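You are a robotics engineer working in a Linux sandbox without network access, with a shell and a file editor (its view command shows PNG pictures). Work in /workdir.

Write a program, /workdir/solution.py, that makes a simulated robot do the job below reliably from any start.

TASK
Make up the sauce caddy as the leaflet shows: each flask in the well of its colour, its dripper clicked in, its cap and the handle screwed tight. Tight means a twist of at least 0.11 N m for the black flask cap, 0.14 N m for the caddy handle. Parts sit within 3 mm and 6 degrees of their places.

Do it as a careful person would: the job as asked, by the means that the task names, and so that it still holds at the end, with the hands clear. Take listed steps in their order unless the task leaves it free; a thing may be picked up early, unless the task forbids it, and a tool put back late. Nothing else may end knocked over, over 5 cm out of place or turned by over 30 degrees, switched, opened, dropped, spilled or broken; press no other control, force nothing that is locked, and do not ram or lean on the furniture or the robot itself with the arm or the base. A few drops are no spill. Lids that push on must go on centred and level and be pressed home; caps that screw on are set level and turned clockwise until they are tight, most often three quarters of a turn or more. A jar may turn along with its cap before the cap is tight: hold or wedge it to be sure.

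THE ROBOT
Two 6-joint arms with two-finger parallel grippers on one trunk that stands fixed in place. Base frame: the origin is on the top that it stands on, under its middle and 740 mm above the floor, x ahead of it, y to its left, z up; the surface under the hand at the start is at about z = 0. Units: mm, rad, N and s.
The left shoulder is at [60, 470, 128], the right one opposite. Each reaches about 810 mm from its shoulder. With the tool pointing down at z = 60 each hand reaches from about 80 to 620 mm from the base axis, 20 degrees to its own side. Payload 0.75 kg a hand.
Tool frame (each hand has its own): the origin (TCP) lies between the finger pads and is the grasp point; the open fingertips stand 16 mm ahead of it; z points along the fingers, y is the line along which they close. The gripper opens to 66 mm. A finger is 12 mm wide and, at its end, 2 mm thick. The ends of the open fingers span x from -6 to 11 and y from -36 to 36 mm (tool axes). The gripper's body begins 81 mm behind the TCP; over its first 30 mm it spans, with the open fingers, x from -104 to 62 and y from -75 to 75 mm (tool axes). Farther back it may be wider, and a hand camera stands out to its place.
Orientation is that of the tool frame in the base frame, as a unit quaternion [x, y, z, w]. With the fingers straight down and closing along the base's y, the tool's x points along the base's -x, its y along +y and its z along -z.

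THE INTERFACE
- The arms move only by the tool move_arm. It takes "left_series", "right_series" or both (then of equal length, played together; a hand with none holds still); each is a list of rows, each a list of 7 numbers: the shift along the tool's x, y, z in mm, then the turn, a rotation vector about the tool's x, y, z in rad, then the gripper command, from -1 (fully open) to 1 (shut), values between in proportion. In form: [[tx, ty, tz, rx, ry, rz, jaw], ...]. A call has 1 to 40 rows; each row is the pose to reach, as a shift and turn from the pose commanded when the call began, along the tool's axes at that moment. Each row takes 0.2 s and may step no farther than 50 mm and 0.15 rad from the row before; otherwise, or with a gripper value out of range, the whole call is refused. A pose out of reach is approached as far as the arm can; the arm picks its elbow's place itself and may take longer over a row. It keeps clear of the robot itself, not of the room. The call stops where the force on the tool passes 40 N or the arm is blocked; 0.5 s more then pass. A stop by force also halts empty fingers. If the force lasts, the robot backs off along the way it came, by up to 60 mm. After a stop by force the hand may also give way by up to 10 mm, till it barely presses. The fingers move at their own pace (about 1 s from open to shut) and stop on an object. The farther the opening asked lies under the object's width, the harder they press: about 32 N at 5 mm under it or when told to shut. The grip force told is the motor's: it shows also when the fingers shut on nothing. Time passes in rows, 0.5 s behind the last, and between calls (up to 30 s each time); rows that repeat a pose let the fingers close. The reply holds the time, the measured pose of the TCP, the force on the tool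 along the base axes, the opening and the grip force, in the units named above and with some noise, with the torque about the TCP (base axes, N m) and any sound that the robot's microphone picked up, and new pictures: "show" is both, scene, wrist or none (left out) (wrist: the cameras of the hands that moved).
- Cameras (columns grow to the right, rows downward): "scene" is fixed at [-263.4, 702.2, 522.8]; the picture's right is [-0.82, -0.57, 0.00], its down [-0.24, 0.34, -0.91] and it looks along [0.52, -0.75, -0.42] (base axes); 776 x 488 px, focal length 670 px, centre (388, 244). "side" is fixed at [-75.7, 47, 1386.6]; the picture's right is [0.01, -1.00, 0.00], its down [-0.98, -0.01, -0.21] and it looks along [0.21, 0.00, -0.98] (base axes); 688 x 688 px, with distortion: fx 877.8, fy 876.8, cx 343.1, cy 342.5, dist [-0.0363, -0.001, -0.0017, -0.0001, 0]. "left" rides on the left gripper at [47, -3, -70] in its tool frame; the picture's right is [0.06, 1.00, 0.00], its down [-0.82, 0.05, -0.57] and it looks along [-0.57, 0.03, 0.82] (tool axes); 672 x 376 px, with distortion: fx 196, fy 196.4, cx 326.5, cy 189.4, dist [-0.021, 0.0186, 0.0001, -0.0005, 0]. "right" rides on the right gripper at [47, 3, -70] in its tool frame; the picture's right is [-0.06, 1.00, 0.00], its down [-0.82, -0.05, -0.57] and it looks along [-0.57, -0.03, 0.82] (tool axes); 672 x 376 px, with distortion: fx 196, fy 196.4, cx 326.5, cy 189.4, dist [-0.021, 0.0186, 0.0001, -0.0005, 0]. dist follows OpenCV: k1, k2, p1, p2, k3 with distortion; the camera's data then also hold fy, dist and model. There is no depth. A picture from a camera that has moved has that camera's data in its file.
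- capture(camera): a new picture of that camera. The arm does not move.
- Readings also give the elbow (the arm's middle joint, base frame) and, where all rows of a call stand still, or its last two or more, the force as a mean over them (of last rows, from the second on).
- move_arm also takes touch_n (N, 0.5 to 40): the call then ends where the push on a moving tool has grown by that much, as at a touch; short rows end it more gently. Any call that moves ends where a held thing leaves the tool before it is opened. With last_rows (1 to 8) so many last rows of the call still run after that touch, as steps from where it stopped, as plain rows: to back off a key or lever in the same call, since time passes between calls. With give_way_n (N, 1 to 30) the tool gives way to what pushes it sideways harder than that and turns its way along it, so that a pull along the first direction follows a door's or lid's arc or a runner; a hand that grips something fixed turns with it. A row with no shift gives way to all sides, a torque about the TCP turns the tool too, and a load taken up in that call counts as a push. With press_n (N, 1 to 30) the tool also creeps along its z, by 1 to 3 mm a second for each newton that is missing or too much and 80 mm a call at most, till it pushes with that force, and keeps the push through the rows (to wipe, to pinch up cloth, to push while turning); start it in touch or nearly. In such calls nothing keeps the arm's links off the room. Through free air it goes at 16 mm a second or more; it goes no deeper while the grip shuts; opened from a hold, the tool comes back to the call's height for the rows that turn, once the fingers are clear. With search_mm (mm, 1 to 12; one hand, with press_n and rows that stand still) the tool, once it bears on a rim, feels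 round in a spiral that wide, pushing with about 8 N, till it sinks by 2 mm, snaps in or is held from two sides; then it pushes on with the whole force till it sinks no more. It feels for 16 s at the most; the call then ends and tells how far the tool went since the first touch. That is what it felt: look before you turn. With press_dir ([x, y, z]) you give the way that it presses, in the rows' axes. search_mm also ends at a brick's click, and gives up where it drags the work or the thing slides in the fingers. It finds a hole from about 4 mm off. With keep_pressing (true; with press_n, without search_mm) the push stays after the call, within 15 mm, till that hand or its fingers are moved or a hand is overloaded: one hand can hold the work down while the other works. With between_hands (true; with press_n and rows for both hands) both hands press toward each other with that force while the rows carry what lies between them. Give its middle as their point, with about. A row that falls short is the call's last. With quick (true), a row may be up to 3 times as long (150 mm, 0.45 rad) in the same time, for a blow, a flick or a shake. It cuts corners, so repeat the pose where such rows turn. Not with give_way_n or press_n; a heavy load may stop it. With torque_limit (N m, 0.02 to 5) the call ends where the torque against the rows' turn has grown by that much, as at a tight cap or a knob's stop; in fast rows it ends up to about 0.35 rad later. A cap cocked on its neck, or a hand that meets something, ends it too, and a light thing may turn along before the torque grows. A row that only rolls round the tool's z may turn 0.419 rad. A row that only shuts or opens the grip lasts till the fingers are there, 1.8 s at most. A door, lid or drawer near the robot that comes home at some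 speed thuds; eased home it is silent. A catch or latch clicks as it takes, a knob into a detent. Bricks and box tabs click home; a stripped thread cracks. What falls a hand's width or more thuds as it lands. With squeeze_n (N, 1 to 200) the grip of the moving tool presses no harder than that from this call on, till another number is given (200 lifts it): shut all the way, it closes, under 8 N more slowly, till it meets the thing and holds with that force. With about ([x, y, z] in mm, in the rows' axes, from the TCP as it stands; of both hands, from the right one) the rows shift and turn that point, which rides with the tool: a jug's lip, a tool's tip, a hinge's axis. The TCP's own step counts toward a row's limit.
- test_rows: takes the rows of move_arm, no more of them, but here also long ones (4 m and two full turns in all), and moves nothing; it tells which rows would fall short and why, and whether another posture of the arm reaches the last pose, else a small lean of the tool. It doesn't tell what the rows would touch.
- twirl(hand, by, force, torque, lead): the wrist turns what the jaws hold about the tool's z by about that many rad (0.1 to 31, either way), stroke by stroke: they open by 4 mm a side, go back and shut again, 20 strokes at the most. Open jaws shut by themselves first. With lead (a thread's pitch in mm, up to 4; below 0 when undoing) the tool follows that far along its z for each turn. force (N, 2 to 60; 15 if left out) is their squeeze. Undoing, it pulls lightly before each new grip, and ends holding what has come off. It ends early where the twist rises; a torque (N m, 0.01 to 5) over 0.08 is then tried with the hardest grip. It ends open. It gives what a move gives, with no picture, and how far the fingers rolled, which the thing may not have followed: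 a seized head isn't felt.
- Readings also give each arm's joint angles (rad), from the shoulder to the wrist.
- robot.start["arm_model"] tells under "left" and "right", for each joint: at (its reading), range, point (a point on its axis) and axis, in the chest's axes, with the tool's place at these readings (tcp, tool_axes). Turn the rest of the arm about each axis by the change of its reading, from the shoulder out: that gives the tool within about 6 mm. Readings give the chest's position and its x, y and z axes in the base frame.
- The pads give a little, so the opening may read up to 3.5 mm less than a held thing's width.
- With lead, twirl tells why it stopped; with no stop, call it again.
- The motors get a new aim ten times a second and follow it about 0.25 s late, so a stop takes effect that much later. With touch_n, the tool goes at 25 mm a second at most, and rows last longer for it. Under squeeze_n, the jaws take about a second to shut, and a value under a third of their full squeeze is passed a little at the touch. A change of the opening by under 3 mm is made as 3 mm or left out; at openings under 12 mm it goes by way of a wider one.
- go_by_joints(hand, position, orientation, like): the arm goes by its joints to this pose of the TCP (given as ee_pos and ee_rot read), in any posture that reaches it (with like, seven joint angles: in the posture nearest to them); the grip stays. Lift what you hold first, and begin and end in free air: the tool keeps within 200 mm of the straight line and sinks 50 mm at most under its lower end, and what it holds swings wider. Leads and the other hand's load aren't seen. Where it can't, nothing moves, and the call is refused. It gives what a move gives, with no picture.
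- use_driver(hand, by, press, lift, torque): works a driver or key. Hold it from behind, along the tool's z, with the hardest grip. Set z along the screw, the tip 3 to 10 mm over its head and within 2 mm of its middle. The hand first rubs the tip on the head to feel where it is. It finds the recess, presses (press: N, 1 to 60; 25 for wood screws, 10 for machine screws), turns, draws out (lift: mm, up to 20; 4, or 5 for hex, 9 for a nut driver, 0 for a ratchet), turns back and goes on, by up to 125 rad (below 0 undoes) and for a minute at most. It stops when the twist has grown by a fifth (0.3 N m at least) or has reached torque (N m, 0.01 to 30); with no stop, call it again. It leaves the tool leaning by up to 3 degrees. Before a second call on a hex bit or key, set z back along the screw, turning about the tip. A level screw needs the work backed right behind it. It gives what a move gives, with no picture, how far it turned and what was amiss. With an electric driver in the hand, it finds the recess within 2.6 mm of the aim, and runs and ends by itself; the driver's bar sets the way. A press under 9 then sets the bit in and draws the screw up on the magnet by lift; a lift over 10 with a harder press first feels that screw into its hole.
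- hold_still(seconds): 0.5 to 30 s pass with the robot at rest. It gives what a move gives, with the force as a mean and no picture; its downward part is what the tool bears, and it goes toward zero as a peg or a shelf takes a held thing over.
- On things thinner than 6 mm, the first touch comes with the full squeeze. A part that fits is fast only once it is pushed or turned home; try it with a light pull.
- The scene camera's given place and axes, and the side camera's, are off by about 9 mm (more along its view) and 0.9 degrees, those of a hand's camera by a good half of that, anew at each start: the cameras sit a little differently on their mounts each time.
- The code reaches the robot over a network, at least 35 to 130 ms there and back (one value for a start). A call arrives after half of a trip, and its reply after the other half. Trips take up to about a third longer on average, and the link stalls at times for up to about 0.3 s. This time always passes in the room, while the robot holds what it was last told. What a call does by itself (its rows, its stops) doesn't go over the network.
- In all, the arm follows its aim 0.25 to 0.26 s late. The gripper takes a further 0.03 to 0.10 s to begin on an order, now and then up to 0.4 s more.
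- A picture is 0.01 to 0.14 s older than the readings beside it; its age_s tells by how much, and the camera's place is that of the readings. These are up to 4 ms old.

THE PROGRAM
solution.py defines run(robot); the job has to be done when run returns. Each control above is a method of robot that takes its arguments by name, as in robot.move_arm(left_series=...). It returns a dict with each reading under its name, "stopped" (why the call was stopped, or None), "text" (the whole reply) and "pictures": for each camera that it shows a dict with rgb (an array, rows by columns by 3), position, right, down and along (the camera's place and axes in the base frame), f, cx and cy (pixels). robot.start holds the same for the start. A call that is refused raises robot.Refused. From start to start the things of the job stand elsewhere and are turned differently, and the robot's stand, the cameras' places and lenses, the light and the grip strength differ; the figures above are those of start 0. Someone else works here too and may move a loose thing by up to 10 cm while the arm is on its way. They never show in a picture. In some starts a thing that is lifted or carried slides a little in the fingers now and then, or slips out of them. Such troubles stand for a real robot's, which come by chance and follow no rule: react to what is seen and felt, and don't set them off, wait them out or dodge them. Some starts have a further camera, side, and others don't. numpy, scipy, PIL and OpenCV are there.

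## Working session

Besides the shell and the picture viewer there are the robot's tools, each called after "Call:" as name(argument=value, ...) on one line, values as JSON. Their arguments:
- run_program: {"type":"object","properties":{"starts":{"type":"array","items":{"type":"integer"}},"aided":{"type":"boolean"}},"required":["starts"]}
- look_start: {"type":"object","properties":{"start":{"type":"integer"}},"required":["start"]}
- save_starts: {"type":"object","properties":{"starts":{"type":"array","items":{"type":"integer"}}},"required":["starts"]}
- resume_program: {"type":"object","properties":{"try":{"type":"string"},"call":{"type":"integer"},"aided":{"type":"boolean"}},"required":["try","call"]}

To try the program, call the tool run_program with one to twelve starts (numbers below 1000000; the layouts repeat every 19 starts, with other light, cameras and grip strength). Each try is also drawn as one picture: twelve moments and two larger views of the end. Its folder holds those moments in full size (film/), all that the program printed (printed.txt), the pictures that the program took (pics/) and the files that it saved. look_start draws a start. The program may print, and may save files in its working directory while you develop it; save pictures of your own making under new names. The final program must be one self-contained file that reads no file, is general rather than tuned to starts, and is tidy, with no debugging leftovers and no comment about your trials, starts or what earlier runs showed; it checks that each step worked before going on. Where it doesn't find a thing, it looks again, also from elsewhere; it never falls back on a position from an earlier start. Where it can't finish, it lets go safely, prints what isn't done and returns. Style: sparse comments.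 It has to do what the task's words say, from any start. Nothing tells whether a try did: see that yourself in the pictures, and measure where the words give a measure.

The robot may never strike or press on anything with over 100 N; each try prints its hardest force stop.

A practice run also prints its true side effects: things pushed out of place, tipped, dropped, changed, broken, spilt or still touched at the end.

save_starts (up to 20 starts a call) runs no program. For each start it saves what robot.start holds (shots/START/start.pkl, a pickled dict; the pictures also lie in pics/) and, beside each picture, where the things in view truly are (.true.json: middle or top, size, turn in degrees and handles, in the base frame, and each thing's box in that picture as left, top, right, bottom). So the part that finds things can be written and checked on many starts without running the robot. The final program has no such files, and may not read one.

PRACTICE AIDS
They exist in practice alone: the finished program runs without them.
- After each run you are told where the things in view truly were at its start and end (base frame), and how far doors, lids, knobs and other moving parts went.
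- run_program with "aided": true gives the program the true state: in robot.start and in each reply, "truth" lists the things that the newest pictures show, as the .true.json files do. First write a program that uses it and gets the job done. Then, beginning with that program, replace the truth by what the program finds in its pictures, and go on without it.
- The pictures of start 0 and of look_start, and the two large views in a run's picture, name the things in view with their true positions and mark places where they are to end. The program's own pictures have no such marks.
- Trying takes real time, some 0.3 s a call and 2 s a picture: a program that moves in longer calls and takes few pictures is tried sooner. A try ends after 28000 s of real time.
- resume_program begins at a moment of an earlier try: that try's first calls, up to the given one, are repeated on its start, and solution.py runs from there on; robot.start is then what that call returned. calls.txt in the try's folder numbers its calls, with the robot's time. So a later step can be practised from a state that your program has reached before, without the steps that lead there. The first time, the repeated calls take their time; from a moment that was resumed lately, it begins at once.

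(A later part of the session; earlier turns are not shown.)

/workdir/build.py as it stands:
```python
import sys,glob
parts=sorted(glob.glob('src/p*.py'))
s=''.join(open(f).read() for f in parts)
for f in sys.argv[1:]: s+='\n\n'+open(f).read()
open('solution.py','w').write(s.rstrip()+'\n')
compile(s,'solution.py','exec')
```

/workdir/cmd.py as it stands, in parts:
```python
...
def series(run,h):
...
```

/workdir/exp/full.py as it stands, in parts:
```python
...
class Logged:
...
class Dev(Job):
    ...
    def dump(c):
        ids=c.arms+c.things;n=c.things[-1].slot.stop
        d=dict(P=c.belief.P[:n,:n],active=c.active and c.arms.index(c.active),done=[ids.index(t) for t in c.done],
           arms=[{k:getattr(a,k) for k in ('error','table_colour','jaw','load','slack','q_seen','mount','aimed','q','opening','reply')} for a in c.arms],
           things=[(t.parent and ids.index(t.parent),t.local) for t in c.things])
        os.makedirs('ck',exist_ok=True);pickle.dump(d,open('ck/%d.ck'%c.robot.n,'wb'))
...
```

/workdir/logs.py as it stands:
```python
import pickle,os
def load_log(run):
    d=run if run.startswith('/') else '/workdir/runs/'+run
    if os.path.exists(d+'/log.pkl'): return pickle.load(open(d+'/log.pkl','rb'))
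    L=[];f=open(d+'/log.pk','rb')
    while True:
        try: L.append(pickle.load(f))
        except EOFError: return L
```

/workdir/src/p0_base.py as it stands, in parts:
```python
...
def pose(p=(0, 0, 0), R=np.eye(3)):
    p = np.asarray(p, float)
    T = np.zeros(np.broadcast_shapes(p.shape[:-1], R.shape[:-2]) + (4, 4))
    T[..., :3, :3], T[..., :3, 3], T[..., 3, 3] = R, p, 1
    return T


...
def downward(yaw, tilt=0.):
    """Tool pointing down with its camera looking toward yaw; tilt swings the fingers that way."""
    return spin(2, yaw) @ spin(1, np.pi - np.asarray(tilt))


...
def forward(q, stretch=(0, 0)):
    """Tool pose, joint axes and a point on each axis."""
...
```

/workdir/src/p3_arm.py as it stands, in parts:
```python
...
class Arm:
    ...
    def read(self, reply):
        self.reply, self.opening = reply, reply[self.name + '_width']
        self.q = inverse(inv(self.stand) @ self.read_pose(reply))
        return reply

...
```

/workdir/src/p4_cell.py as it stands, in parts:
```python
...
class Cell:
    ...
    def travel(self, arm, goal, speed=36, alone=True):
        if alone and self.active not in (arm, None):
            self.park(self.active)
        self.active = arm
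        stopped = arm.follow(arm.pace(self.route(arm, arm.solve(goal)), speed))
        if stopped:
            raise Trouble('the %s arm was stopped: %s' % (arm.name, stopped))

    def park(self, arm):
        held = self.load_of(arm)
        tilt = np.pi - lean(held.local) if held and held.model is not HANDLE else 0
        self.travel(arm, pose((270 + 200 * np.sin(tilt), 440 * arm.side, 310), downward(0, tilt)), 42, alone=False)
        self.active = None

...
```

```bash
cd /workdir && python cmd.py 024_start38 left 20 330 | grep 'mov  1 ' | cut -c1-200 | head -30; python cmd.py 024_start42 left 30 90 | grep -v 'mov  0'
```

```text
31 mov  1 dc    0.0    0.0    0.0    0.0    0.0    0.0 | dq    0.5   -0.0    0.0   -0.0    0.0    0.5 | q-c   30.0   -9.8   21.4  -23.0   -9.6   20.3 
42 mov  1 dc    0.0    0.0    0.0    0.0    0.0    0.0 | dq    0.8   -0.0    0.0    0.1   -0.0   -1.1 | q-c    8.4   -8.1    3.1  -10.1   -4.5   18.7 
58 mov  1 dc    0.0    0.0    0.0    0.0    0.0    0.0 | dq    1.0    1.6   -1.9   -6.4    2.5    6.2 | q-c    5.9   -9.1    2.0    5.2    3.8   -2.6 
61 mov  1 dc    0.0    0.0    0.0    0.0    0.0    0.0 | dq    0.2   -9.0    3.5   -4.4   -9.8    1.1 | q-c   -0.0    6.3   13.8    6.1  -10.0   -1.4 
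69 mov  1 dc    0.0    0.0    0.0    0.0    0.0    0.0 | dq   -1.8   -0.7    0.7    0.4   -0.3   -2.0 | q-c    4.3  -10.7    3.7  -13.7   -4.3    8.2 
114 mov  1 dc    0.0    0.0    0.0    0.0    0.0    0.0 | dq    2.6   -0.0    2.5   -6.3   -5.6    5.1 | q-c   -4.7   -4.8    0.9    2.8   -1.1   -2.2 
117 mov  1 dc    0.0    0.0    0.0    0.0    0.0    0.0 | dq   -0.0   -2.3   -0.4    0.6    0.8   -0.3 | q-c   -3.1   15.5    7.8    2.6   -2.5   -0.2 
123 mov  1 dc    0.0    0.0    0.0    0.0    0.0    0.0 | dq   -1.8    1.4    2.8    2.4   -5.5   -3.4 | q-c    3.1  -10.0   -2.1    2.1   -3.4   -1.4 
154 mov  1 dc    0.0    0.0    0.0    0.0    0.0    0.0 | dq   -0.1    0.0    1.0   -1.2   -9.2    2.3 | q-c   -1.5   -7.1   -2.3    1.1   -1.4    1.0 
157 mov  1 dc    0.0    0.0    0.0    0.0    0.0    0.0 | dq    0.2   -1.2   -2.1   -1.2   -1.0    0.4 | q-c   -1.6    7.2   14.8    0.1   -6.5    4.1 
163 mov  1 dc    0.0    0.0    0.0    0.0    0.0    0.0 | dq   -2.5   -1.1    5.1   -0.0   -8.2   -2.8 | q-c   -9.6   -9.8    1.1   17.9   -6.7  -22.9 
211 mov  1 dc    0.0    0.0    0.0    0.0    0.0    0.0 | dq   -0.6   -0.2   -0.1    1.6   -3.5   -1.2 | q-c   -7.5  -10.2   -3.3    7.2    5.6   -8.1 
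214 mov  1 dc    0.0    0.0    0.0    0.0    0.0    0.0 | dq    0.4   -3.8    1.3    3.5   -5.2   -6.1 | q-c   -3.4    6.2   11.9    5.8   -4.8   -6.3 
221 mov  1 dc    0.0    0.0    0.0    0.0    0.0    0.0 | dq    0.8   -0.5    0.5   -2.0   -1.3    1.4 | q-c    0.8   -1.8   -7.8   10.3    3.0    0.6 
240 mov  1 dc    0.0    0.0    0.0    0.0    0.0    0.0 | dq   -1.0   -5.5   -3.5    2.9   -6.3   -3.1 | q-c   -2.2    9.5   13.3    2.3   -0.8   -2.8 
31 mov  1 dc    0.0    0.0    0.0    0.0    0.0    0.0 | dq    0.0    0.0    0.0    0.0    0.0    0.0 | q-c   29.8   -3.6    9.8  -23.7   -9.0   20.9 
33 mov 24 dc -1085.1  494.6  105.2 -182.2 -648.2  885.5 | dq -1113.8  490.1   95.5 -145.9 -638.1  850.1 | q-c    1.2   -8.1    0.1   12.7    1.1  -14.5 
35 mov  7 dc   12.5   54.8  122.1    0.4 -190.1   31.2 | dq    3.6   51.0  119.8   -1.4 -192.3   35.8 | q-c   -7.7  -11.8   -2.2   10.9   -1.1   -9.8 
37 mov  7 dc    2.5   22.8   21.7   -2.4  -35.4    2.1 | dq    1.4   23.7   21.6    0.7  -35.7    3.4 | q-c   -8.8  -10.9   -2.3   13.9   -1.5   -8.5 
38 mov  1 dc    0.0    0.0    0.0    0.0    0.0    0.0 | dq    4.4   -0.2    1.2   -7.7   -0.0    4.0 | q-c   -4.3  -11.1   -1.1    6.2   -1.5   -4.5 
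40 mov 10 dc   -3.5 -102.2 -165.6   19.5  237.6  -43.2 | dq   -1.4  -80.9 -144.5   26.4  235.4  -43.3 | q-c   -2.2   10.3   20.0   13.1   -3.7   -4.6 
42 mov 10 dc  305.3  379.0 -473.0   24.4   85.1 -146.4 | dq  302.8  366.4 -484.2   13.1   92.3 -135.5 | q-c   -4.6   -2.4    8.8    1.7    3.5    6.2 
44 mov  6 dc    2.4    1.6   53.7    4.9  -48.1   -4.3 | dq    6.5   -0.8   45.6   -0.4  -50.3    0.5 | q-c   -0.6   -4.8    0.7   -3.6    1.4   11.1 
46 mov  3 dc    0.0    5.3    0.1   -6.1    3.9    1.8 | dq    0.2   -0.4    4.9   -0.4   -2.7   -2.2 | q-c   -0.4  -10.5    5.4    2.2   -5.1    7.1 
47 mov  3 dc   -0.0   -0.0   -0.0   -2.2   -2.1    3.0 | dq   -0.9    2.6   -2.0    1.8    1.6   -1.4 | q-c   -1.3   -7.9    3.4    6.1   -1.4    2.7 
48 mov  3 dc    0.0   -0.0   -0.0   -2.2   -2.0    3.0 | dq    0.5    3.4    0.3   -5.6    3.4   -0.9 | q-c   -0.8   -4.4    3.6    2.7    3.9   -1.2 
49 mov  3 dc    0.0   -0.0   -0.0    6.4   -5.4    0.9 | dq   -0.1    0.2    0.2   -0.6   -8.6    0.6 | q-c   -0.9   -4.2    3.9   -4.3    0.7   -1.5 
50 mov  3 dc    0.0    0.0    0.0    3.3    8.9   -6.2 | dq   -0.5    0.5   -1.3    9.1    8.6    1.0 | q-c   -1.4   -3.7    2.6    1.5    0.4    5.7 
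51 mov  3 dc    0.0   -0.0   -0.0   -9.0  -10.2    9.0 | dq    0.8    0.4   -0.2   -8.0   -3.6    1.5 | q-c   -0.6   -3.3    2.4    2.6    7.0   -1.8 
52 mov  7 dc    0.0   18.1   -0.0    3.6   -6.4    1.0 | dq    0.5    3.0    1.7   -0.7  -12.9   -1.2 | q-c   -0.2  -18.4    4.1   -1.7    0.5   -3.9 
53 mov  3 dc    0.0    7.3   -0.0   -0.3   -2.5    0.3 | dq   -0.8    0.6   -1.5    2.2    1.1   -1.5 | q-c   -0.9  -25.0    2.6    0.7    4.2   -5.7 
54 mov  3 dc   -2.0  -45.9  -26.9    2.8   20.2  -15.2 | dq    0.1   -0.5  -18.5   -1.4   18.3   -3.1 | q-c    1.2   20.4   11.1   -3.4    2.3    6.4 
56 mov  3 dc    0.1   25.7    0.2    1.9   12.2   -1.8 | dq   -0.2   -1.3    1.3    1.0    6.2   -0.8 | q-c    0.9   -6.7   12.2   -4.3   -3.7    7.4 
57 mov  3 dc    0.0    5.8    0.1    2.3    4.0   -0.9 | dq    0.8    6.7   -0.3    7.7    9.1   -5.3 | q-c    1.7   -5.8   11.8    1.1    1.4    2.9 
58 mov  3 dc    0.0   -0.0   -0.0  -10.9  -10.7   11.3 | dq    0.3   -0.1    0.3   -7.5   -5.5    2.4 | q-c    1.9   -5.9   12.1    4.5    6.6   -6.0 
59 mov  7 dc   -0.0   19.7    0.1   -0.0   -6.2    1.4 | dq    0.9    8.2   -4.8   -2.4  -15.5    8.3 | q-c    2.9  -17.3    7.2    2.1   -2.7    0.9 
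60 mov  3 dc   -0.0    7.2    0.0   -0.1   -2.6    0.3 | dq    0.4    3.2   -5.3   -0.7    6.1    0.1 | q-c    3.3  -21.3    1.9    1.6    5.9    0.7 
61 mov  3 dc    3.0  -39.4  -23.3   -2.4   21.9    5.5 | dq   -0.4    0.8  -15.1   -0.3   18.2    0.6 | q-c   -0.1   18.8   10.1    3.7    2.2   -4.3 
63 mov  3 dc  -16.5  -23.8   56.9   17.9  -33.3  -17.0 | dq  -12.4  -24.5   49.0   10.9  -38.0   -7.4 | q-c    4.0   18.1    2.2   -3.3   -2.5    5.3 
64 mov  3 dc    0.0    0.0    0.0   13.0    8.2   -2.9 | dq   -1.6   -1.6    4.6   15.0    7.9   -2.7 | q-c    2.4   16.5    6.9   -1.3   -2.9    5.4 
65 mov  3 dc    0.0   -5.2   -0.0    0.6  -15.0    4.2 | dq   -0.2   -2.8   -1.7   -0.5  -14.1   -1.1 | q-c    2.2   18.8    5.2   -2.3   -2.0    0.1 
66 mov  3 dc    0.0    0.0    0.0    1.9   12.2   -4.5 | dq    0.3    1.1   -1.7   -0.7   14.9    1.2 | q-c    2.5   19.9    3.5   -4.9    0.7    5.8 
67 mov  3 dc   -0.0   -0.0   -0.0    1.6  -12.8    1.8 | dq    0.6   -1.3    2.0    7.1  -15.6   -0.5 | q-c    3.1   18.6    5.5    0.6   -2.2    3.5 
68 mov  3 dc   -0.0    0.0    0.0  -10.3   13.0    4.1 | dq   -0.2   -0.6    1.0   -4.4   10.9    0.5 | q-c    2.9   18.1    6.4    6.6   -4.3   -0.2 
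69 mov  7 dc   -0.2   39.5    0.2   -2.2  -17.5    6.5 | dq   -0.7    5.2   -0.1   -5.5  -10.2    1.5 | q-c    2.4  -16.2    6.2    3.2    3.1   -5.2 
70 mov  3 dc   -0.0    7.2    0.0   -0.1   -2.6    0.3 | dq    0.2    1.4   -2.0   -0.5    2.5    1.6 | q-c    2.7  -22.1    4.2    2.8    8.2   -3.9 
71 mov  3 dc   -0.2  -44.2  -30.1   -3.3   30.2   -1.0 | dq    1.4   -1.5  -16.6   -6.3   19.2    4.0 | q-c    4.3   20.6   17.7   -0.2   -2.8    1.1 
73 mov  3 dc    0.1   25.2    0.3   16.8    5.2  -12.2 | dq   -1.7   -0.7   -0.8   19.4    0.8   -5.1 | q-c    2.5   -5.2   16.6    2.5   -7.3    8.2 
74 mov  3 dc   -0.0    6.3    0.2   -8.0    4.3    2.4 | dq   -0.3    2.8   -0.9   -5.8    7.0   -4.8 | q-c    2.2   -8.8   15.6    4.8   -4.6    1.0 
75 mov  3 dc    0.0   -0.0   -0.0    6.4   -2.4   -2.4 | dq    0.0    2.0    0.8   -0.5   -0.8    0.3 | q-c    2.2   -6.8   16.4   -2.0   -3.0    3.7 
76 mov  3 dc   -0.0   -0.0   -0.0    2.8   -5.4   -0.4 | dq    0.0    3.4   -6.3    0.5    1.0   -0.3 | q-c    2.2   -3.4   10.1   -4.3    3.4    3.9 
77 mov  3 dc    0.0    0.0    0.0    2.6   10.2   -0.9 | dq   -0.3    0.5   -0.6    9.5    5.9   -2.9 | q-c    1.9   -2.9    9.5    2.6   -0.8    1.9 
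78 mov  3 dc    0.0   -0.0   -0.0  -10.4   -3.6    7.9 | dq   -0.3   -0.1   -0.0   -9.8   -3.7    2.1 | q-c    1.6   -3.1    9.4    3.2   -0.9   -3.8 
79 mov  7 dc   -0.0   22.3    0.5    8.0   -8.3   -2.0 | dq   -1.5    6.5    1.0    2.5  -10.8    4.4 | q-c    0.1  -18.9    9.9   -2.3   -3.5    2.6 
80 mov  3 dc   -0.0    7.2    0.2   -0.2   -2.6    1.4 | dq    0.3    2.2   -4.0   -0.4    3.8    0.1 | q-c    0.4  -23.8    5.7   -2.5    2.9    1.3 
81 mov  3 dc   -1.2  -44.2  -16.1   -4.4   22.2    7.5 | dq    0.5    1.2  -11.2   -1.5   17.9    2.5 | q-c    2.1   21.5   10.7    0.4   -1.4   -3.7 
83 mov  3 dc    0.0    0.0    0.0   -1.6    7.1   -3.2 | dq   -0.5   -0.2   -0.7    1.3    5.1   -1.1 | q-c    1.6   21.3   10.0    3.4   -3.4   -1.6 
84 mov  3 dc   -0.0    0.0    0.0   -1.0    2.3   -0.0 | dq    0.2   -2.6    1.9    0.8   -3.3    0.1 | q-c    1.8   18.7   11.9    5.2   -8.9   -1.5 
85 mov  3 dc   -0.0    0.0    0.0   -2.1    4.0    0.3 | dq    0.0   -0.5   -3.7   -6.6    7.0   -0.3 | q-c    1.8   18.2    8.2    0.6   -5.9   -2.1 
86 mov  3 dc    0.0   24.9    0.7    8.5   -1.1   -4.8 | dq   -1.3    3.7    0.7   10.5    5.7   -0.9 | q-c    0.4   -2.9    8.2    2.7    0.9    1.8 
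87 mov  3 dc    0.0   -0.0   -0.0   -7.8  -11.5    7.3 | dq    1.4    0.4    0.5   -8.8  -10.5    2.4 | q-c    1.8   -2.5    8.6    1.7    1.9   -3.1 
88 mov  3 dc    0.0    0.0    0.0    6.6    9.8   -5.0 | dq   -0.5    0.7   -1.3    0.9    6.8    0.4 | q-c    1.3   -1.8    7.4   -3.9   -1.1    2.3 
89 mov  7 dc    0.1   20.8    0.4    2.3  -14.8    2.2 | dq    0.0    8.5    0.5    8.3   -9.4   -1.1 | q-c    1.3  -14.1    7.5    2.1    4.3   -1.0 
90 mov  3 dc    0.0    7.2    0.1   -0.2   -2.6    1.5 | dq    0.7    3.2   -5.0   -0.8    5.7    0.6 | q-c    1.9  -18.1    2.4    1.5   12.7   -1.9 
```

```bash
cd /workdir && cat > exp/noise.py <<'E'
def run(robot):
    r=Logged(robot);c=Dev(r);a=c.arms[0]
    c.park(c.arms[1])
    c.travel(a,pose((280,50,260),downward(-.8)))
    def test(name,rows,n=10,**k):
        D=[];P=[]
        for i in range(n):
            q=a.q;s=(-1)**i
            a.read(r.move_arm(left_series=[[s*v for v in row]+[-1] for row in rows],**k));D.append(1000*(a.q-q));P.append(forward(a.q)[0][:3,3]-forward(q)[0][:3,3])
        print(name,r.n,'rms dq',np.sqrt((np.array(D)**2).mean(0)),'rms dp',np.sqrt((np.array(P)**2).mean(0)))
    z=[0]*6
    test('zero3',[z]*3)
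    for e in (.001,.03,.3):
        t=[e,0,0,0,0,0]
        test('tiny1 %g'%e,[t]);test('tiny3 %g'%e,[t]*3)
    test('tiny10',[t]*10)
    test('ramp10',[[.03*k,0,0,0,0,0] for k in range(1,11)])
    test('touch',[t]*3,touch_n=30)
    test('torque',[[0,0,0,0,0,.002]]*3,torque_limit=2)
    test('roll',[[0,0,0,0,0,.002]]*3)
    test('back',[t,z,z])
    test('zero3',[z]*3)
E
python build.py exp/full.py exp/noise.py
```

```text
(no output)
```

Call:
run_program(starts=[38], aided=true)

```text
start 38: the program ran to its end; ended at 190 s after 142 calls; force stops 0; side effects: none; picture: runs/025_start38/film.png
truly, at the start (base frame, mm): sauce caddy middle [281.0, 52.0, 20.0], turned -85.0 degrees; red sauce flask middle [241.0, 180.0, 62.0], turned 144.0 degrees; yellow sauce flask middle [357.0, 323.0, 62.0], turned -52.0 degrees; green sauce flask middle [122.0, 262.0, 62.0], turned -52.0 degrees; brown sauce flask middle [172.0, 355.0, 62.0], turned -129.0 degrees; white dripper middle [295.0, -119.0, 34.0], turned -92.0 degrees; black flask cap middle [139.0, -217.0, 16.0], turned 78.0 degrees; white dripper middle [294.0, -161.0, 34.0], turned -92.0 degrees; black flask cap middle [470.0, -184.0, 16.0], turned 75.0 degrees; white dripper middle [293.0, -203.0, 34.0], turned -92.0 degrees; black flask cap middle [382.0, -307.0, 16.0], turned 177.0 degrees; white dripper middle [292.0, -245.0, 34.0], turned -92.0 degrees; black flask cap middle [218.0, -293.0, 16.0], turned -160.0 degrees; caddy handle middle [140.0, -72.0, 10.0], turned 1.0 degrees; dripper holder middle [293.0, -203.0, 15.0], turned -92.0 degrees; leaflet middle [598.0, 141.0, 133.0], turned -86.0 degrees
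truly, at the end (base frame, mm): sauce caddy middle [281.0, 52.0, 20.0], turned -85.0 degrees; red sauce flask middle [241.0, 180.0, 62.0], turned 144.0 degrees; yellow sauce flask middle [357.0, 323.0, 62.0], turned -52.0 degrees; green sauce flask middle [122.0, 262.0, 62.0], turned -52.0 degrees; brown sauce flask middle [172.0, 355.0, 62.0], turned -129.0 degrees; white dripper middle [295.0, -119.0, 34.0], turned -92.0 degrees; black flask cap middle [139.0, -217.0, 16.0], turned 78.0 degrees; white dripper middle [294.0, -161.0, 34.0], turned -92.0 degrees; black flask cap middle [470.0, -184.0, 16.0], turned 75.0 degrees; white dripper middle [293.0, -203.0, 34.0], turned -92.0 degrees; black flask cap middle [382.0, -307.0, 16.0], turned 177.0 degrees; white dripper middle [292.0, -245.0, 34.0], turned -92.0 degrees; black flask cap middle [218.0, -293.0, 16.0], turned -160.0 degrees; caddy handle middle [140.0, -72.0, 10.0], turned 1.0 degrees; dripper holder middle [293.0, -203.0, 15.0], turned -92.0 degrees; leaflet middle [598.0, 141.0, 133.0], turned -86.0 degrees
zero3 12 rms dq [0.23 0.38 0.95 0.51 0.19 0.59] rms dp [0.06 0.1  0.09]
tiny1 0.001 22 rms dq [0. 0. 0. 0. 0. 0.] rms dp [0. 0. 0.]
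tiny3 0.001 32 rms dq [0.   0.05 0.2  0.   0.15 0.  ] rms dp [0.   0.   0.03]
tiny1 0.03 42 rms dq [0. 0. 0. 0. 0. 0.] rms dp [0. 0. 0.]
tiny3 0.03 52 rms dq [0. 0. 0. 0. 0. 0.] rms dp [0. 0. 0.]
tiny1 0.3 62 rms dq [0.41 0.43 0.61 0.42 0.31 0.39] rms dp [0.18 0.18 0.03]
tiny3 0.3 72 rms dq [0.14 0.39 0.69 0.42 0.76 0.02] rms dp [0.07 0.11 0.06]
tiny10 82 rms dq [0.   0.05 0.2  0.   0.15 0.  ] rms dp [0.   0.   0.03]
ramp10 92 rms dq [0.29 1.34 1.66 0.59 1.24 0.45] rms dp [0.19 0.23 0.24]
touch 102 rms dq [0.05 0.41 0.87 0.   0.46 0.05] rms dp [0.03 0.05 0.05]
torque 112 rms dq [0.11 0.59 0.85 0.09 1.44 0.11] rms dp [0.13 0.16 0.32]
roll 122 rms dq [0.08 0.68 0.87 0.16 1.77 0.04] rms dp [0.15 0.27 0.13]
back 132 rms dq [0.1  0.84 2.61 0.13 2.66 0.14] rms dp [0.04 0.17 0.5 ]
zero3 142 rms dq [0.03 0.16 0.32 0.   0.18 0.03] rms dp [0.   0.03 0.03]
```

```bash
cd /workdir && python cmd.py 025_start38 left 1 142 | grep -v 'mov  0' | awk '$1<6 || ($1>52 && $1<66) || $1>82 && $1<134' | cut -c1-170
```

```text
2 mov 12 dc -128.2 -130.9   77.7   -1.2   31.7  672.2 | dq -126.2 -114.3   70.5    3.9   33.6  664.4 | q-c    2.0   16.6   -7.2    5.1    1.9   -7.8 
3 mov  3 dc    0.0    0.0    0.0    0.0    0.0    0.0 | dq   -0.7   -1.1    2.9    1.6   -0.5   -0.2 | q-c    1.3   15.5   -4.3    6.8    1.4   -8.1 
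4 mov  3 dc    0.0    0.0    0.0    0.0    0.0    0.0 | dq    0.0    0.0    0.0    0.0    0.0    0.0 | q-c    1.3   15.5   -4.3    6.8    1.4   -8.1 
5 mov  3 dc    0.0    0.0    0.0    0.0    0.0    0.0 | dq    0.0    0.0    0.0    0.0    0.0    0.0 | q-c    1.3   15.5   -4.3    6.8    1.4   -8.1 
53 mov  1 dc   -0.2   -1.6    2.6    0.0   -1.0   -0.2 | dq    0.0    0.0    0.0    0.0    0.0    0.0 | q-c    1.6   16.7   -6.7    6.8    2.5   -5.9 
54 mov  1 dc    0.2    1.6   -2.6   -0.0    1.0    0.2 | dq    0.0    0.0    0.0    0.0    0.0    0.0 | q-c    1.4   15.1   -4.1    6.8    1.5   -6.1 
55 mov  1 dc   -0.2   -1.6    2.6    0.0   -1.0   -0.2 | dq    0.0    0.0    0.0    0.0    0.0    0.0 | q-c    1.6   16.7   -6.7    6.8    2.5   -5.9 
56 mov  1 dc    0.2    1.6   -2.6   -0.0    1.0    0.2 | dq    0.0    0.0    0.0    0.0    0.0    0.0 | q-c    1.4   15.1   -4.1    6.8    1.5   -6.1 
57 mov  1 dc   -0.2   -1.6    2.6    0.0   -1.0   -0.2 | dq    0.0    0.0    0.0    0.0    0.0    0.0 | q-c    1.6   16.7   -6.7    6.8    2.5   -5.9 
58 mov  1 dc    0.2    1.6   -2.6   -0.0    1.0    0.2 | dq    0.5   -1.3    1.9   -1.3    1.0    0.1 | q-c    1.9   13.8   -2.2    5.4    2.5   -6.1 
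59 mov  1 dc   -0.2   -1.6    2.6    0.0   -1.0   -0.2 | dq    0.0    0.0    0.0    0.0    0.0    0.0 | q-c    2.0   15.4   -4.8    5.4    3.5   -5.9 
60 mov  1 dc    0.2    1.6   -2.6   -0.0    1.0    0.2 | dq   -1.2    0.2   -0.3   -0.0    0.1   -1.2 | q-c    0.6   14.0   -2.5    5.4    2.6   -7.3 
61 mov  1 dc   -0.2   -1.6    2.6    0.0   -1.0   -0.2 | dq    0.0    0.0    0.0    0.0    0.0    0.0 | q-c    0.8   15.6   -5.1    5.4    3.7   -7.1 
62 mov  1 dc    0.2    1.6   -2.6   -0.0    1.0    0.2 | dq    0.0    0.0    0.0    0.0    0.0    0.0 | q-c    0.6   14.0   -2.5    5.4    2.6   -7.3 
63 mov  3 dc   -0.2   -1.6    2.6    0.0   -1.0   -0.2 | dq   -0.5   -0.1    0.8    1.3   -2.3   -0.1 | q-c    0.4   15.5   -4.3    6.8    1.4   -7.2 
64 mov  3 dc    0.2    1.6   -2.6   -0.0    1.0    0.2 | dq    0.0   -1.2    2.0   -0.0   -0.8    0.0 | q-c    0.2   12.7    0.3    6.8   -0.4   -7.3 
65 mov  3 dc   -0.2   -1.6    2.6    0.0   -1.0   -0.2 | dq    0.0    0.0    0.0    0.0    0.0    0.0 | q-c    0.4   14.3   -2.3    6.8    0.6   -7.2 
83 mov 10 dc   -0.2   -1.6    2.6    0.0   -1.0   -0.2 | dq    0.0    0.0    0.0    0.0    0.0    0.0 | q-c    0.4   14.4   -2.9    6.8    1.0   -7.2 
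84 mov 10 dc    0.2    1.6   -2.6   -0.0    1.0    0.2 | dq    0.5    1.5   -2.2   -1.3    2.2    0.1 | q-c    0.7   14.4   -2.5    5.4    2.2   -7.2 
85 mov 10 dc   -0.2   -1.6    2.6    0.0   -1.0   -0.2 | dq    0.0    0.0    0.0    0.0    0.0    0.0 | q-c    0.9   16.0   -5.1    5.4    3.2   -7.0 
86 mov 10 dc    0.2    1.6   -2.6   -0.0    1.0    0.2 | dq   -0.5   -1.0    2.6    1.3   -3.2   -0.2 | q-c    0.2   13.4    0.2    6.8   -1.0   -7.3 
87 mov 10 dc   -0.2   -1.6    2.6    0.0   -1.0   -0.2 | dq    0.1   -0.5    0.8    0.0   -0.3    0.1 | q-c    0.5   14.5   -1.6    6.8   -0.3   -7.1 
88 mov 10 dc    0.2    1.6   -2.6   -0.0    1.0    0.2 | dq    0.0    0.0    0.0    0.0    0.0    0.0 | q-c    0.3   12.9    1.0    6.8   -1.3   -7.2 
89 mov 10 dc   -0.2   -1.6    2.6    0.0   -1.0   -0.2 | dq    0.0    0.0    0.0    0.0    0.0    0.0 | q-c    0.5   14.5   -1.6    6.8   -0.3   -7.1 
90 mov 10 dc    0.2    1.6   -2.6   -0.0    1.0    0.2 | dq   -0.2   -0.3    0.4   -0.0   -0.2   -0.2 | q-c    0.1   12.7    1.4    6.7   -1.5   -7.4 
91 mov 10 dc   -0.2   -1.6    2.6    0.0   -1.0   -0.2 | dq   -0.4   -3.8    3.8    0.0   -0.0    1.4 | q-c   -0.2   10.5    2.6    6.8   -0.5   -5.9 
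92 mov 10 dc    0.2    1.6   -2.6   -0.0    1.0    0.2 | dq   -0.1    0.5   -0.8   -0.0    0.3   -0.1 | q-c   -0.4    9.4    4.4    6.8   -1.2   -6.1 
93 mov  3 dc   -0.2   -1.6    2.6    0.0   -1.0   -0.2 | dq    0.0    0.0    0.0    0.0    0.0    0.0 | q-c   -0.3   11.0    1.8    6.8   -0.2   -6.0 
94 mov  3 dc    0.2    1.6   -2.6   -0.0    1.0    0.2 | dq    0.0    0.0    0.0    0.0    0.0    0.0 | q-c   -0.4    9.4    4.4    6.8   -1.2   -6.1 
95 mov  3 dc   -0.2   -1.6    2.6    0.0   -1.0   -0.2 | dq    0.0    0.0    0.0    0.0    0.0    0.0 | q-c   -0.3   11.0    1.8    6.8   -0.2   -6.0 
96 mov  3 dc    0.2    1.6   -2.6   -0.0    1.0    0.2 | dq    0.1   -0.7    1.4    0.0   -0.8    0.1 | q-c   -0.3    8.8    5.8    6.8   -2.0   -6.0 
97 mov  3 dc   -0.2   -1.6    2.6    0.0   -1.0   -0.2 | dq    0.0    0.0    0.0    0.0    0.0    0.0 | q-c   -0.2   10.3    3.2    6.8   -1.0   -5.9 
98 mov  3 dc    0.2    1.6   -2.6   -0.0    1.0    0.2 | dq    0.0    0.0    0.0    0.0    0.0    0.0 | q-c   -0.3    8.8    5.8    6.8   -2.0   -6.0 
99 mov  3 dc   -0.2   -1.6    2.6    0.0   -1.0   -0.2 | dq    0.0    0.0    0.0    0.0    0.0    0.0 | q-c   -0.2   10.3    3.2    6.8   -1.0   -5.9 
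100 mov  3 dc    0.2    1.6   -2.6   -0.0    1.0    0.2 | dq    0.0    0.0    0.0    0.0    0.0    0.0 | q-c   -0.3    8.8    5.8    6.8   -2.0   -6.0 
101 mov  3 dc   -0.2   -1.6    2.6    0.0   -1.0   -0.2 | dq   -0.1    0.7   -1.4   -0.0    0.8   -0.1 | q-c   -0.3   11.0    1.8    6.8   -0.2   -6.0 
102 mov  3 dc    0.2    1.6   -2.6   -0.0    1.0    0.2 | dq   -0.1   -0.9    1.8   -0.0   -0.9   -0.1 | q-c   -0.5    8.5    6.3    6.8   -2.2   -6.2 
103 mov  3 dc    0.0    0.0    0.0    0.0    0.0    2.0 | dq    0.0    0.0    0.0    0.0    0.0    0.0 | q-c   -0.5    8.5    6.3    6.8   -2.2   -8.2 
104 mov  3 dc    0.0    0.0    0.0    0.0    0.0   -2.0 | dq    0.0    0.0    0.0    0.0    0.0    0.0 | q-c   -0.5    8.5    6.3    6.8   -2.2   -6.2 
105 mov  3 dc    0.0    0.0    0.0    0.0    0.0    2.0 | dq    0.0    0.0    0.0    0.0    0.0    0.0 | q-c   -0.5    8.5    6.3    6.8   -2.2   -8.2 
106 mov  3 dc    0.0    0.0    0.0    0.0    0.0   -2.0 | dq    0.0    0.2   -0.6    0.0    0.5    0.0 | q-c   -0.5    8.7    5.6    6.8   -1.7   -6.2 
107 mov  3 dc    0.0    0.0    0.0    0.0    0.0    2.0 | dq    0.0    0.0    0.0    0.0    0.0    0.0 | q-c   -0.5    8.7    5.6    6.8   -1.7   -8.2 
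108 mov  3 dc    0.0    0.0    0.0    0.0    0.0   -2.0 | dq    0.0    0.0    0.0    0.0    0.0    0.0 | q-c   -0.5    8.7    5.6    6.8   -1.7   -6.2 
109 mov  3 dc    0.0    0.0    0.0    0.0    0.0    2.0 | dq   -0.4   -1.3   -1.4   -0.0    2.7   -0.3 | q-c   -0.9    7.4    4.3    6.7    0.9   -8.6 
110 mov  3 dc    0.0    0.0    0.0    0.0    0.0   -2.0 | dq    0.0   -1.4    2.2   -0.3   -3.7   -0.1 | q-c   -0.9    6.0    6.5    6.5   -2.7   -6.7 
111 mov  3 dc    0.0    0.0    0.0    0.0    0.0    2.0 | dq    0.0    0.0    0.0    0.0    0.0    0.0 | q-c   -0.9    6.0    6.5    6.5   -2.7   -8.7 
112 mov  3 dc    0.0    0.0    0.0    0.0    0.0   -2.0 | dq    0.0    0.0    0.0    0.0    0.0    0.0 | q-c   -0.9    6.0    6.5    6.5   -2.7   -6.7 
113 mov  3 dc    0.0    0.0    0.0    0.0    0.0    2.0 | dq   -0.0    1.8   -1.5   -0.0   -0.2   -0.0 | q-c   -0.9    7.8    4.9    6.5   -3.0   -8.7 
114 mov  3 dc    0.0    0.0    0.0    0.0    0.0   -2.0 | dq   -0.1    0.6   -1.0    0.3    3.2   -0.0 | q-c   -1.0    8.4    3.9    6.7    0.2   -6.7 
115 mov  3 dc    0.0    0.0    0.0    0.0    0.0    2.0 | dq    0.0    0.0    0.0    0.0    0.0    0.0 | q-c   -1.0    8.4    3.9    6.7    0.2   -8.7 
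116 mov  3 dc    0.0    0.0    0.0    0.0    0.0   -2.0 | dq    0.2    0.1   -0.2   -0.3   -2.7    0.1 | q-c   -0.8    8.5    3.7    6.5   -2.5   -6.6 
117 mov  3 dc    0.0    0.0    0.0    0.0    0.0    2.0 | dq    0.0    0.0    0.0    0.0    0.0    0.0 | q-c   -0.8    8.5    3.7    6.5   -2.5   -8.6 
118 mov  3 dc    0.0    0.0    0.0    0.0    0.0   -2.0 | dq   -0.1   -0.7    1.2   -0.0   -0.5   -0.1 | q-c   -0.9    7.8    4.9    6.5   -3.0   -6.7 
119 mov  3 dc    0.0    0.0    0.0    0.0    0.0    2.0 | dq    0.0    0.0    0.0    0.0    0.0    0.0 | q-c   -0.9    7.8    4.9    6.5   -3.0   -8.7 
120 mov  3 dc    0.0    0.0    0.0    0.0    0.0   -2.0 | dq   -0.1    0.8   -1.6    0.3    3.7   -0.0 | q-c   -1.0    8.6    3.3    6.7    0.7   -6.7 
121 mov  3 dc    0.0    0.0    0.0    0.0    0.0    2.0 | dq    0.0    0.0    0.0    0.0    0.0    0.0 | q-c   -1.0    8.6    3.3    6.7    0.7   -8.7 
122 mov  3 dc    0.0    0.0    0.0    0.0    0.0   -2.0 | dq    0.0    0.0    0.0    0.0    0.0    0.0 | q-c   -1.0    8.6    3.3    6.7    0.7   -6.7 
123 mov  3 dc    0.0    0.0    0.0    0.0    0.0    0.0 | dq    0.0    0.0    0.0    0.0    0.0    0.0 | q-c   -1.0    8.6    3.3    6.7    0.7   -6.7 
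124 mov  3 dc    0.0    0.0    0.0    0.0    0.0    0.0 | dq    0.0    0.0    0.0    0.0    0.0    0.0 | q-c   -1.0    8.6    3.3    6.7    0.7   -6.7 
125 mov  3 dc    0.0    0.0    0.0    0.0    0.0    0.0 | dq    0.0    0.0    0.0    0.0    0.0    0.0 | q-c   -1.0    8.6    3.3    6.7    0.7   -6.7 
126 mov  3 dc    0.0    0.0    0.0    0.0    0.0    0.0 | dq   -0.2   -1.2    6.5   -0.0   -5.3   -0.2 | q-c   -1.2    7.4    9.8    6.7   -4.6   -6.9 
127 mov  3 dc    0.0    0.0    0.0    0.0    0.0    0.0 | dq    0.0    0.0    0.0    0.0    0.0    0.0 | q-c   -1.2    7.4    9.8    6.7   -4.6   -6.9 
128 mov  3 dc    0.0    0.0    0.0    0.0    0.0    0.0 | dq    0.2    1.5   -5.0    0.3    6.2    0.3 | q-c   -1.0    8.9    4.9    7.0    1.6   -6.6 
129 mov  3 dc    0.0    0.0    0.0    0.0    0.0    0.0 | dq   -0.2   -1.8    0.9   -0.3   -1.9   -0.3 | q-c   -1.2    7.1    5.7    6.7   -0.3   -6.9 
130 mov  3 dc    0.0    0.0    0.0    0.0    0.0    0.0 | dq    0.0    0.0    0.0    0.0    0.0    0.0 | q-c   -1.2    7.1    5.7    6.7   -0.3   -6.9 
131 mov  3 dc    0.0    0.0    0.0    0.0    0.0    0.0 | dq    0.0    0.0    0.0    0.0    0.0    0.0 | q-c   -1.2    7.1    5.7    6.7   -0.3   -6.9 
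132 mov  3 dc    0.0    0.0    0.0    0.0    0.0    0.0 | dq    0.0    0.0    0.0    0.0    0.0    0.0 | q-c   -1.2    7.1    5.7    6.7   -0.3   -6.9 
133 mov  3 dc    0.0    0.0    0.0    0.0    0.0    0.0 | dq    0.0    0.0    0.0    0.0    0.0    0.0 | q-c   -1.2    7.1    5.7    6.7   -0.3   -6.9 
```

```bash
cd /workdir && python - <<'E'
from logs import load_log
import numpy as np
def show(run,idx):
    L=load_log(run);prev=None
    for i in idx:
        o=L[i][2]
        if 'left_ee_pos' not in o: continue
        j=np.delete(np.array(o['left_joint angles']),2)*1000
        if prev is not None: print(i,L[i][0][:3],(j-prev).round().astype(int),o['left_ee_pos'],o['left_ee_rot'],o['left_elbow'])
        prev=j
show('025_start38',range(104,133))
show('024_start38',range(748,768))
E
```

```text
105 mov [0 0 0 0 0 0] [279.0, 51.0, 256.6] [0.39, 0.921, 0.006, -0.004] [147.1, 303.1, 369.0]
106 mov [0 0 0 0 0 0] [279.0, 51.0, 256.7] [0.39, 0.921, 0.006, -0.004] [147.1, 303.1, 369.0]
107 mov [0 0 0 0 0 0] [279.0, 51.0, 256.7] [0.39, 0.921, 0.006, -0.004] [147.1, 303.1, 369.0]
108 mov [0 0 0 0 0 0] [279.0, 51.0, 256.7] [0.39, 0.921, 0.006, -0.004] [147.1, 303.1, 369.0]
109 mov [ 0  0 -4  0  6  0] [278.6, 51.4, 257.7] [0.39, 0.921, 0.006, -0.004] [147.1, 303.1, 369.0]
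110 mov [ 0  0  0  0 -2  0] [278.7, 51.1, 257.7] [0.39, 0.921, 0.005, -0.003] [147.1, 301.8, 369.0]
111 mov [0 0 0 0 0 0] [278.7, 51.1, 257.7] [0.39, 0.921, 0.005, -0.003] [147.1, 301.8, 369.0]
112 mov [0 0 0 0 0 0] [278.7, 51.1, 257.7] [0.39, 0.921, 0.005, -0.003] [147.1, 301.8, 369.0]
113 mov [ 0  0  2  0 -2  0] [278.9, 50.7, 257.3] [0.39, 0.921, 0.005, -0.003] [147.1, 301.8, 369.0]
114 mov [0 0 0 0 2 0] [278.7, 51.1, 257.3] [0.39, 0.921, 0.006, -0.004] [147.1, 301.8, 369.0]
115 mov [0 0 0 0 0 0] [278.7, 51.1, 257.3] [0.39, 0.921, 0.006, -0.004] [147.1, 301.8, 369.0]
116 mov [ 0  0  0  0 -2  0] [279.0, 50.6, 257.3] [0.39, 0.921, 0.005, -0.003] [147.1, 301.8, 369.0]
117 mov [0 0 0 0 0 0] [279.0, 50.6, 257.3] [0.39, 0.921, 0.005, -0.003] [147.1, 301.8, 369.0]
118 mov [0 0 0 0 0 0] [278.9, 50.7, 257.3] [0.39, 0.921, 0.005, -0.003] [147.1, 301.8, 369.0]
119 mov [0 0 0 0 0 0] [278.9, 50.7, 257.3] [0.39, 0.921, 0.005, -0.003] [147.1, 301.8, 369.0]
120 mov [0 0 0 0 2 0] [278.7, 51.1, 257.4] [0.39, 0.921, 0.006, -0.004] [147.1, 301.8, 369.0]
121 mov [0 0 0 0 0 0] [278.7, 51.1, 257.4] [0.39, 0.921, 0.006, -0.004] [147.1, 301.8, 369.0]
122 mov [0 0 0 0 0 0] [278.7, 51.1, 257.4] [0.39, 0.921, 0.006, -0.004] [147.1, 301.8, 369.0]
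123 mov [0 0 0 0 0 0] [278.7, 51.1, 257.4] [0.39, 0.921, 0.006, -0.004] [147.1, 301.8, 369.0]
124 mov [0 0 0 0 0 0] [278.7, 51.1, 257.4] [0.39, 0.921, 0.006, -0.004] [147.1, 301.8, 369.0]
125 mov [0 0 0 0 0 0] [278.7, 51.1, 257.4] [0.39, 0.921, 0.006, -0.004] [147.1, 301.8, 369.0]
126 mov [ 0 -1  5  0 -5  0] [278.7, 50.9, 256.1] [0.39, 0.921, 0.006, -0.004] [147.0, 303.0, 369.0]
127 mov [0 0 0 0 0 0] [278.7, 50.9, 256.1] [0.39, 0.921, 0.006, -0.004] [147.0, 303.0, 369.0]
128 mov [ 0  0 -2  0  3  0] [278.6, 51.4, 256.8] [0.39, 0.921, 0.007, -0.005] [147.0, 303.0, 369.0]
129 mov [ 0  0 -1  0  0  0] [278.5, 51.3, 257.4] [0.39, 0.921, 0.006, -0.004] [147.0, 303.0, 369.0]
130 mov [0 0 0 0 0 0] [278.5, 51.3, 257.4] [0.39, 0.921, 0.006, -0.004] [147.0, 303.0, 369.0]
131 mov [0 0 0 0 0 0] [278.5, 51.3, 257.4] [0.39, 0.921, 0.006, -0.004] [147.0, 303.0, 369.0]
132 mov [0 0 0 0 0 0] [278.5, 51.3, 257.4] [0.39, 0.921, 0.006, -0.004] [147.0, 303.0, 369.0]
750 mov [  0   0  14   3 -11   0] [277.6, 48.5, 198.7] [0.566, 0.824, -0.021, 0.0] [140.9, 319.0, 382.0]
751 mov [0 0 0 0 2 0] [277.4, 48.8, 198.6] [0.566, 0.824, -0.021, -0.001] [140.9, 319.0, 382.0]
752 mov [0 2 0 0 0 0] [277.5, 48.8, 197.9] [0.566, 0.824, -0.02, -0.001] [140.9, 319.0, 382.0]
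753 mov [ 0  3 -2  0  0  0] [277.7, 48.5, 196.6] [0.566, 0.824, -0.02, -0.003] [141.0, 318.0, 381.1]
754 mov [ 0  0  0 -1  0  0] [278.2, 48.5, 196.9] [0.566, 0.824, -0.019, -0.002] [141.0, 318.0, 381.1]
755 mov [ 0  2 -3  0  2  0] [278.2, 48.3, 197.6] [0.566, 0.824, -0.019, -0.002] [141.0, 318.0, 381.1]
756 mov [ 0  7 -4  0 -9  0] [279.5, 45.4, 195.0] [0.565, 0.825, -0.021, 0.001] [142.0, 316.9, 379.8]
757 mov [ 0  0  0  0 -7  0] [279.9, 44.2, 195.2] [0.565, 0.825, -0.023, 0.004] [142.0, 317.2, 379.0]
758 mov [  0  -2 -28   1  18   3] [280.4, 42.9, 203.9] [0.564, 0.826, -0.026, 0.008] [141.8, 316.9, 380.1]
760 mov [ -6 -26  61   2 -39  -5] [279.9, 48.2, 198.2] [0.563, 0.826, -0.028, 0.009] [139.9, 322.9, 384.0]
761 mov [ 0 -5  7  5  0  0] [278.4, 49.4, 198.7] [0.564, 0.825, -0.029, 0.008] [139.2, 324.1, 385.1]
762 mov [-1  0  0  2 -3  0] [278.5, 48.9, 198.7] [0.563, 0.826, -0.031, 0.008] [139.2, 324.1, 385.1]
763 mov [ 0  0  0 -3 -2  0] [279.0, 48.9, 198.4] [0.563, 0.826, -0.03, 0.01] [139.2, 324.1, 385.1]
764 mov [ 0  0  4  0 -5  0] [279.3, 48.6, 197.7] [0.563, 0.826, -0.031, 0.011] [139.2, 324.1, 385.1]
765 mov [ 0 -3  7  3  0  0] [278.0, 49.4, 197.1] [0.563, 0.826, -0.031, 0.008] [139.1, 325.0, 386.0]
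766 mov [ 0  8 -7  2 -4 -3] [279.3, 47.5, 195.2] [0.564, 0.825, -0.032, 0.008] [140.0, 323.0, 384.0]
767 mov [  0   7 -11  -5  -1   0] [281.6, 45.4, 194.5] [0.564, 0.825, -0.031, 0.012] [140.9, 321.1, 382.9]
```

```bash
cd /workdir && cat > /tmp/h.py <<'E'
import sys;sys.path.insert(0,'/workdir')
from cmd import *
E
mv cmd.py cmds.py; cat > /tmp/h.py <<'E'
import sys,pickle;sys.path.insert(0,'/workdir')
from cmds import *
D={}
for s in (38,42,46,49,44,39):
    for h in ('left','right'): D[s,h]=series('024_start%d'%s,h)
pickle.dump(D,open('/tmp/series.pk','wb'))
for k,S in D.items(): print(k,len(S),[ (s['i'],s['stop'][:50]) for s in S if s['stop'] and s['rows']][:3])
E
python /tmp/h.py; python -c "import matplotlib; print(matplotlib.__version__)"; cat plot.py | head -30
```

```text
(38, 'left') 796 [(433, 'stopped in row 3 (left hand): the torque grew by t'), (505, 'stopped in row 3 (left hand): the torque grew by t'), (601, 'stopped in row 6 (left hand): the torque grew by t')]
(38, 'right') 796 []
(42, 'left') 885 [(699, 'stopped in row 3 (left hand): the torque grew by t'), (1060, 'stopped in row 3 (left hand): the torque grew by t')]
(42, 'right') 885 [(848, 'stopped in row 2 (right hand): the torque grew by ')]
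(46, 'left') 681 [(481, 'stopped in row 3 (left hand): the torque grew by t')]
(46, 'right') 681 [(837, 'stopped in row 8 (right hand): the torque grew by ')]
(49, 'left') 587 [(349, 'stopped in row 3 (left hand): the torque grew by t'), (727, 'stopped in row 8 (left hand): the torque grew by t'), (739, 'stopped in row 2 (left hand): the torque grew by t')]
(49, 'right') 587 [(570, 'stopped in row 3 (right hand): the torque grew by '), (586, 'stopped in row 5 (right hand): the held thing left')]
(44, 'left') 978 [(391, 'stopped in row 4 (left hand): the torque grew by t'), (485, 'stopped in row 5 (left hand): the torque grew by t'), (938, 'stopped in row 4 (left hand): the torque grew by t')]
(44, 'right') 978 []
(39, 'left') 851 [(798, 'stopped in row 8 (left hand): the torque grew by t'), (1032, 'stopped in row 3 (left hand): the torque grew by t')]
(39, 'right') 851 [(877, 'stopped in row 3 (right hand): the torque grew by ')]
import cv2,numpy as np
COL=[(0,0,220),(0,150,0),(220,0,0),(0,150,200),(200,0,200),(150,150,0),(0,0,0),(120,120,120)]
def panel(series,w=600,h=220,title='',line=True):
    im=np.full((h,w,3),255,np.uint8)
    xs=np.concatenate([np.ravel(s[0]) for s in series]);ys=np.concatenate([np.ravel(s[1]) for s in series])
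    x0,x1,y0,y1=xs.min(),xs.max()+1e-9,ys.min(),ys.max()+1e-9
    f=lambda x,y:(int(45+(x-x0)/(x1-x0)*(w-55)),int(h-18-(y-y0)/(y1-y0)*(h-36)))
    for y in np.linspace(y0,y1,5):
        cv2.line(im,f(x0,y),f(x1,y),(225,225,225));cv2.putText(im,'%.3g'%y,(0,f(x0,y)[1]+4),0,0.38,(0,0,0))
    for x in np.linspace(x0,x1,5): cv2.putText(im,'%.3g'%x,(f(x,y0)[0]-20,h-3),0,0.38,(0,0,0))
    for i,(x,y) in enumerate(series):
        P=[f(a,b) for a,b in zip(x,y)]
        for p in P: cv2.circle(im,p,2,COL[i%8],-1)
        if line: cv2.polylines(im,[np.array(P)],False,COL[i%8])
    cv2.putText(im,title,(50,12),0,0.45,(0,0,0))
    return im
def grid(ps,cols,out):
    while len(ps)%cols: ps.append(ps[0]*0+255)
    cv2.imwrite(out,np.vstack([np.hstack(ps[i:i+cols]) for i in range(0,len(ps),cols)]))Traceback (most recent call last):
  File "<string>", line 1, in <module>
    import matplotlib; print(matplotlib.__version__)
    ^^^^^^^^^^^^^^^^^
ModuleNotFoundError: No module named 'matplotlib'
```

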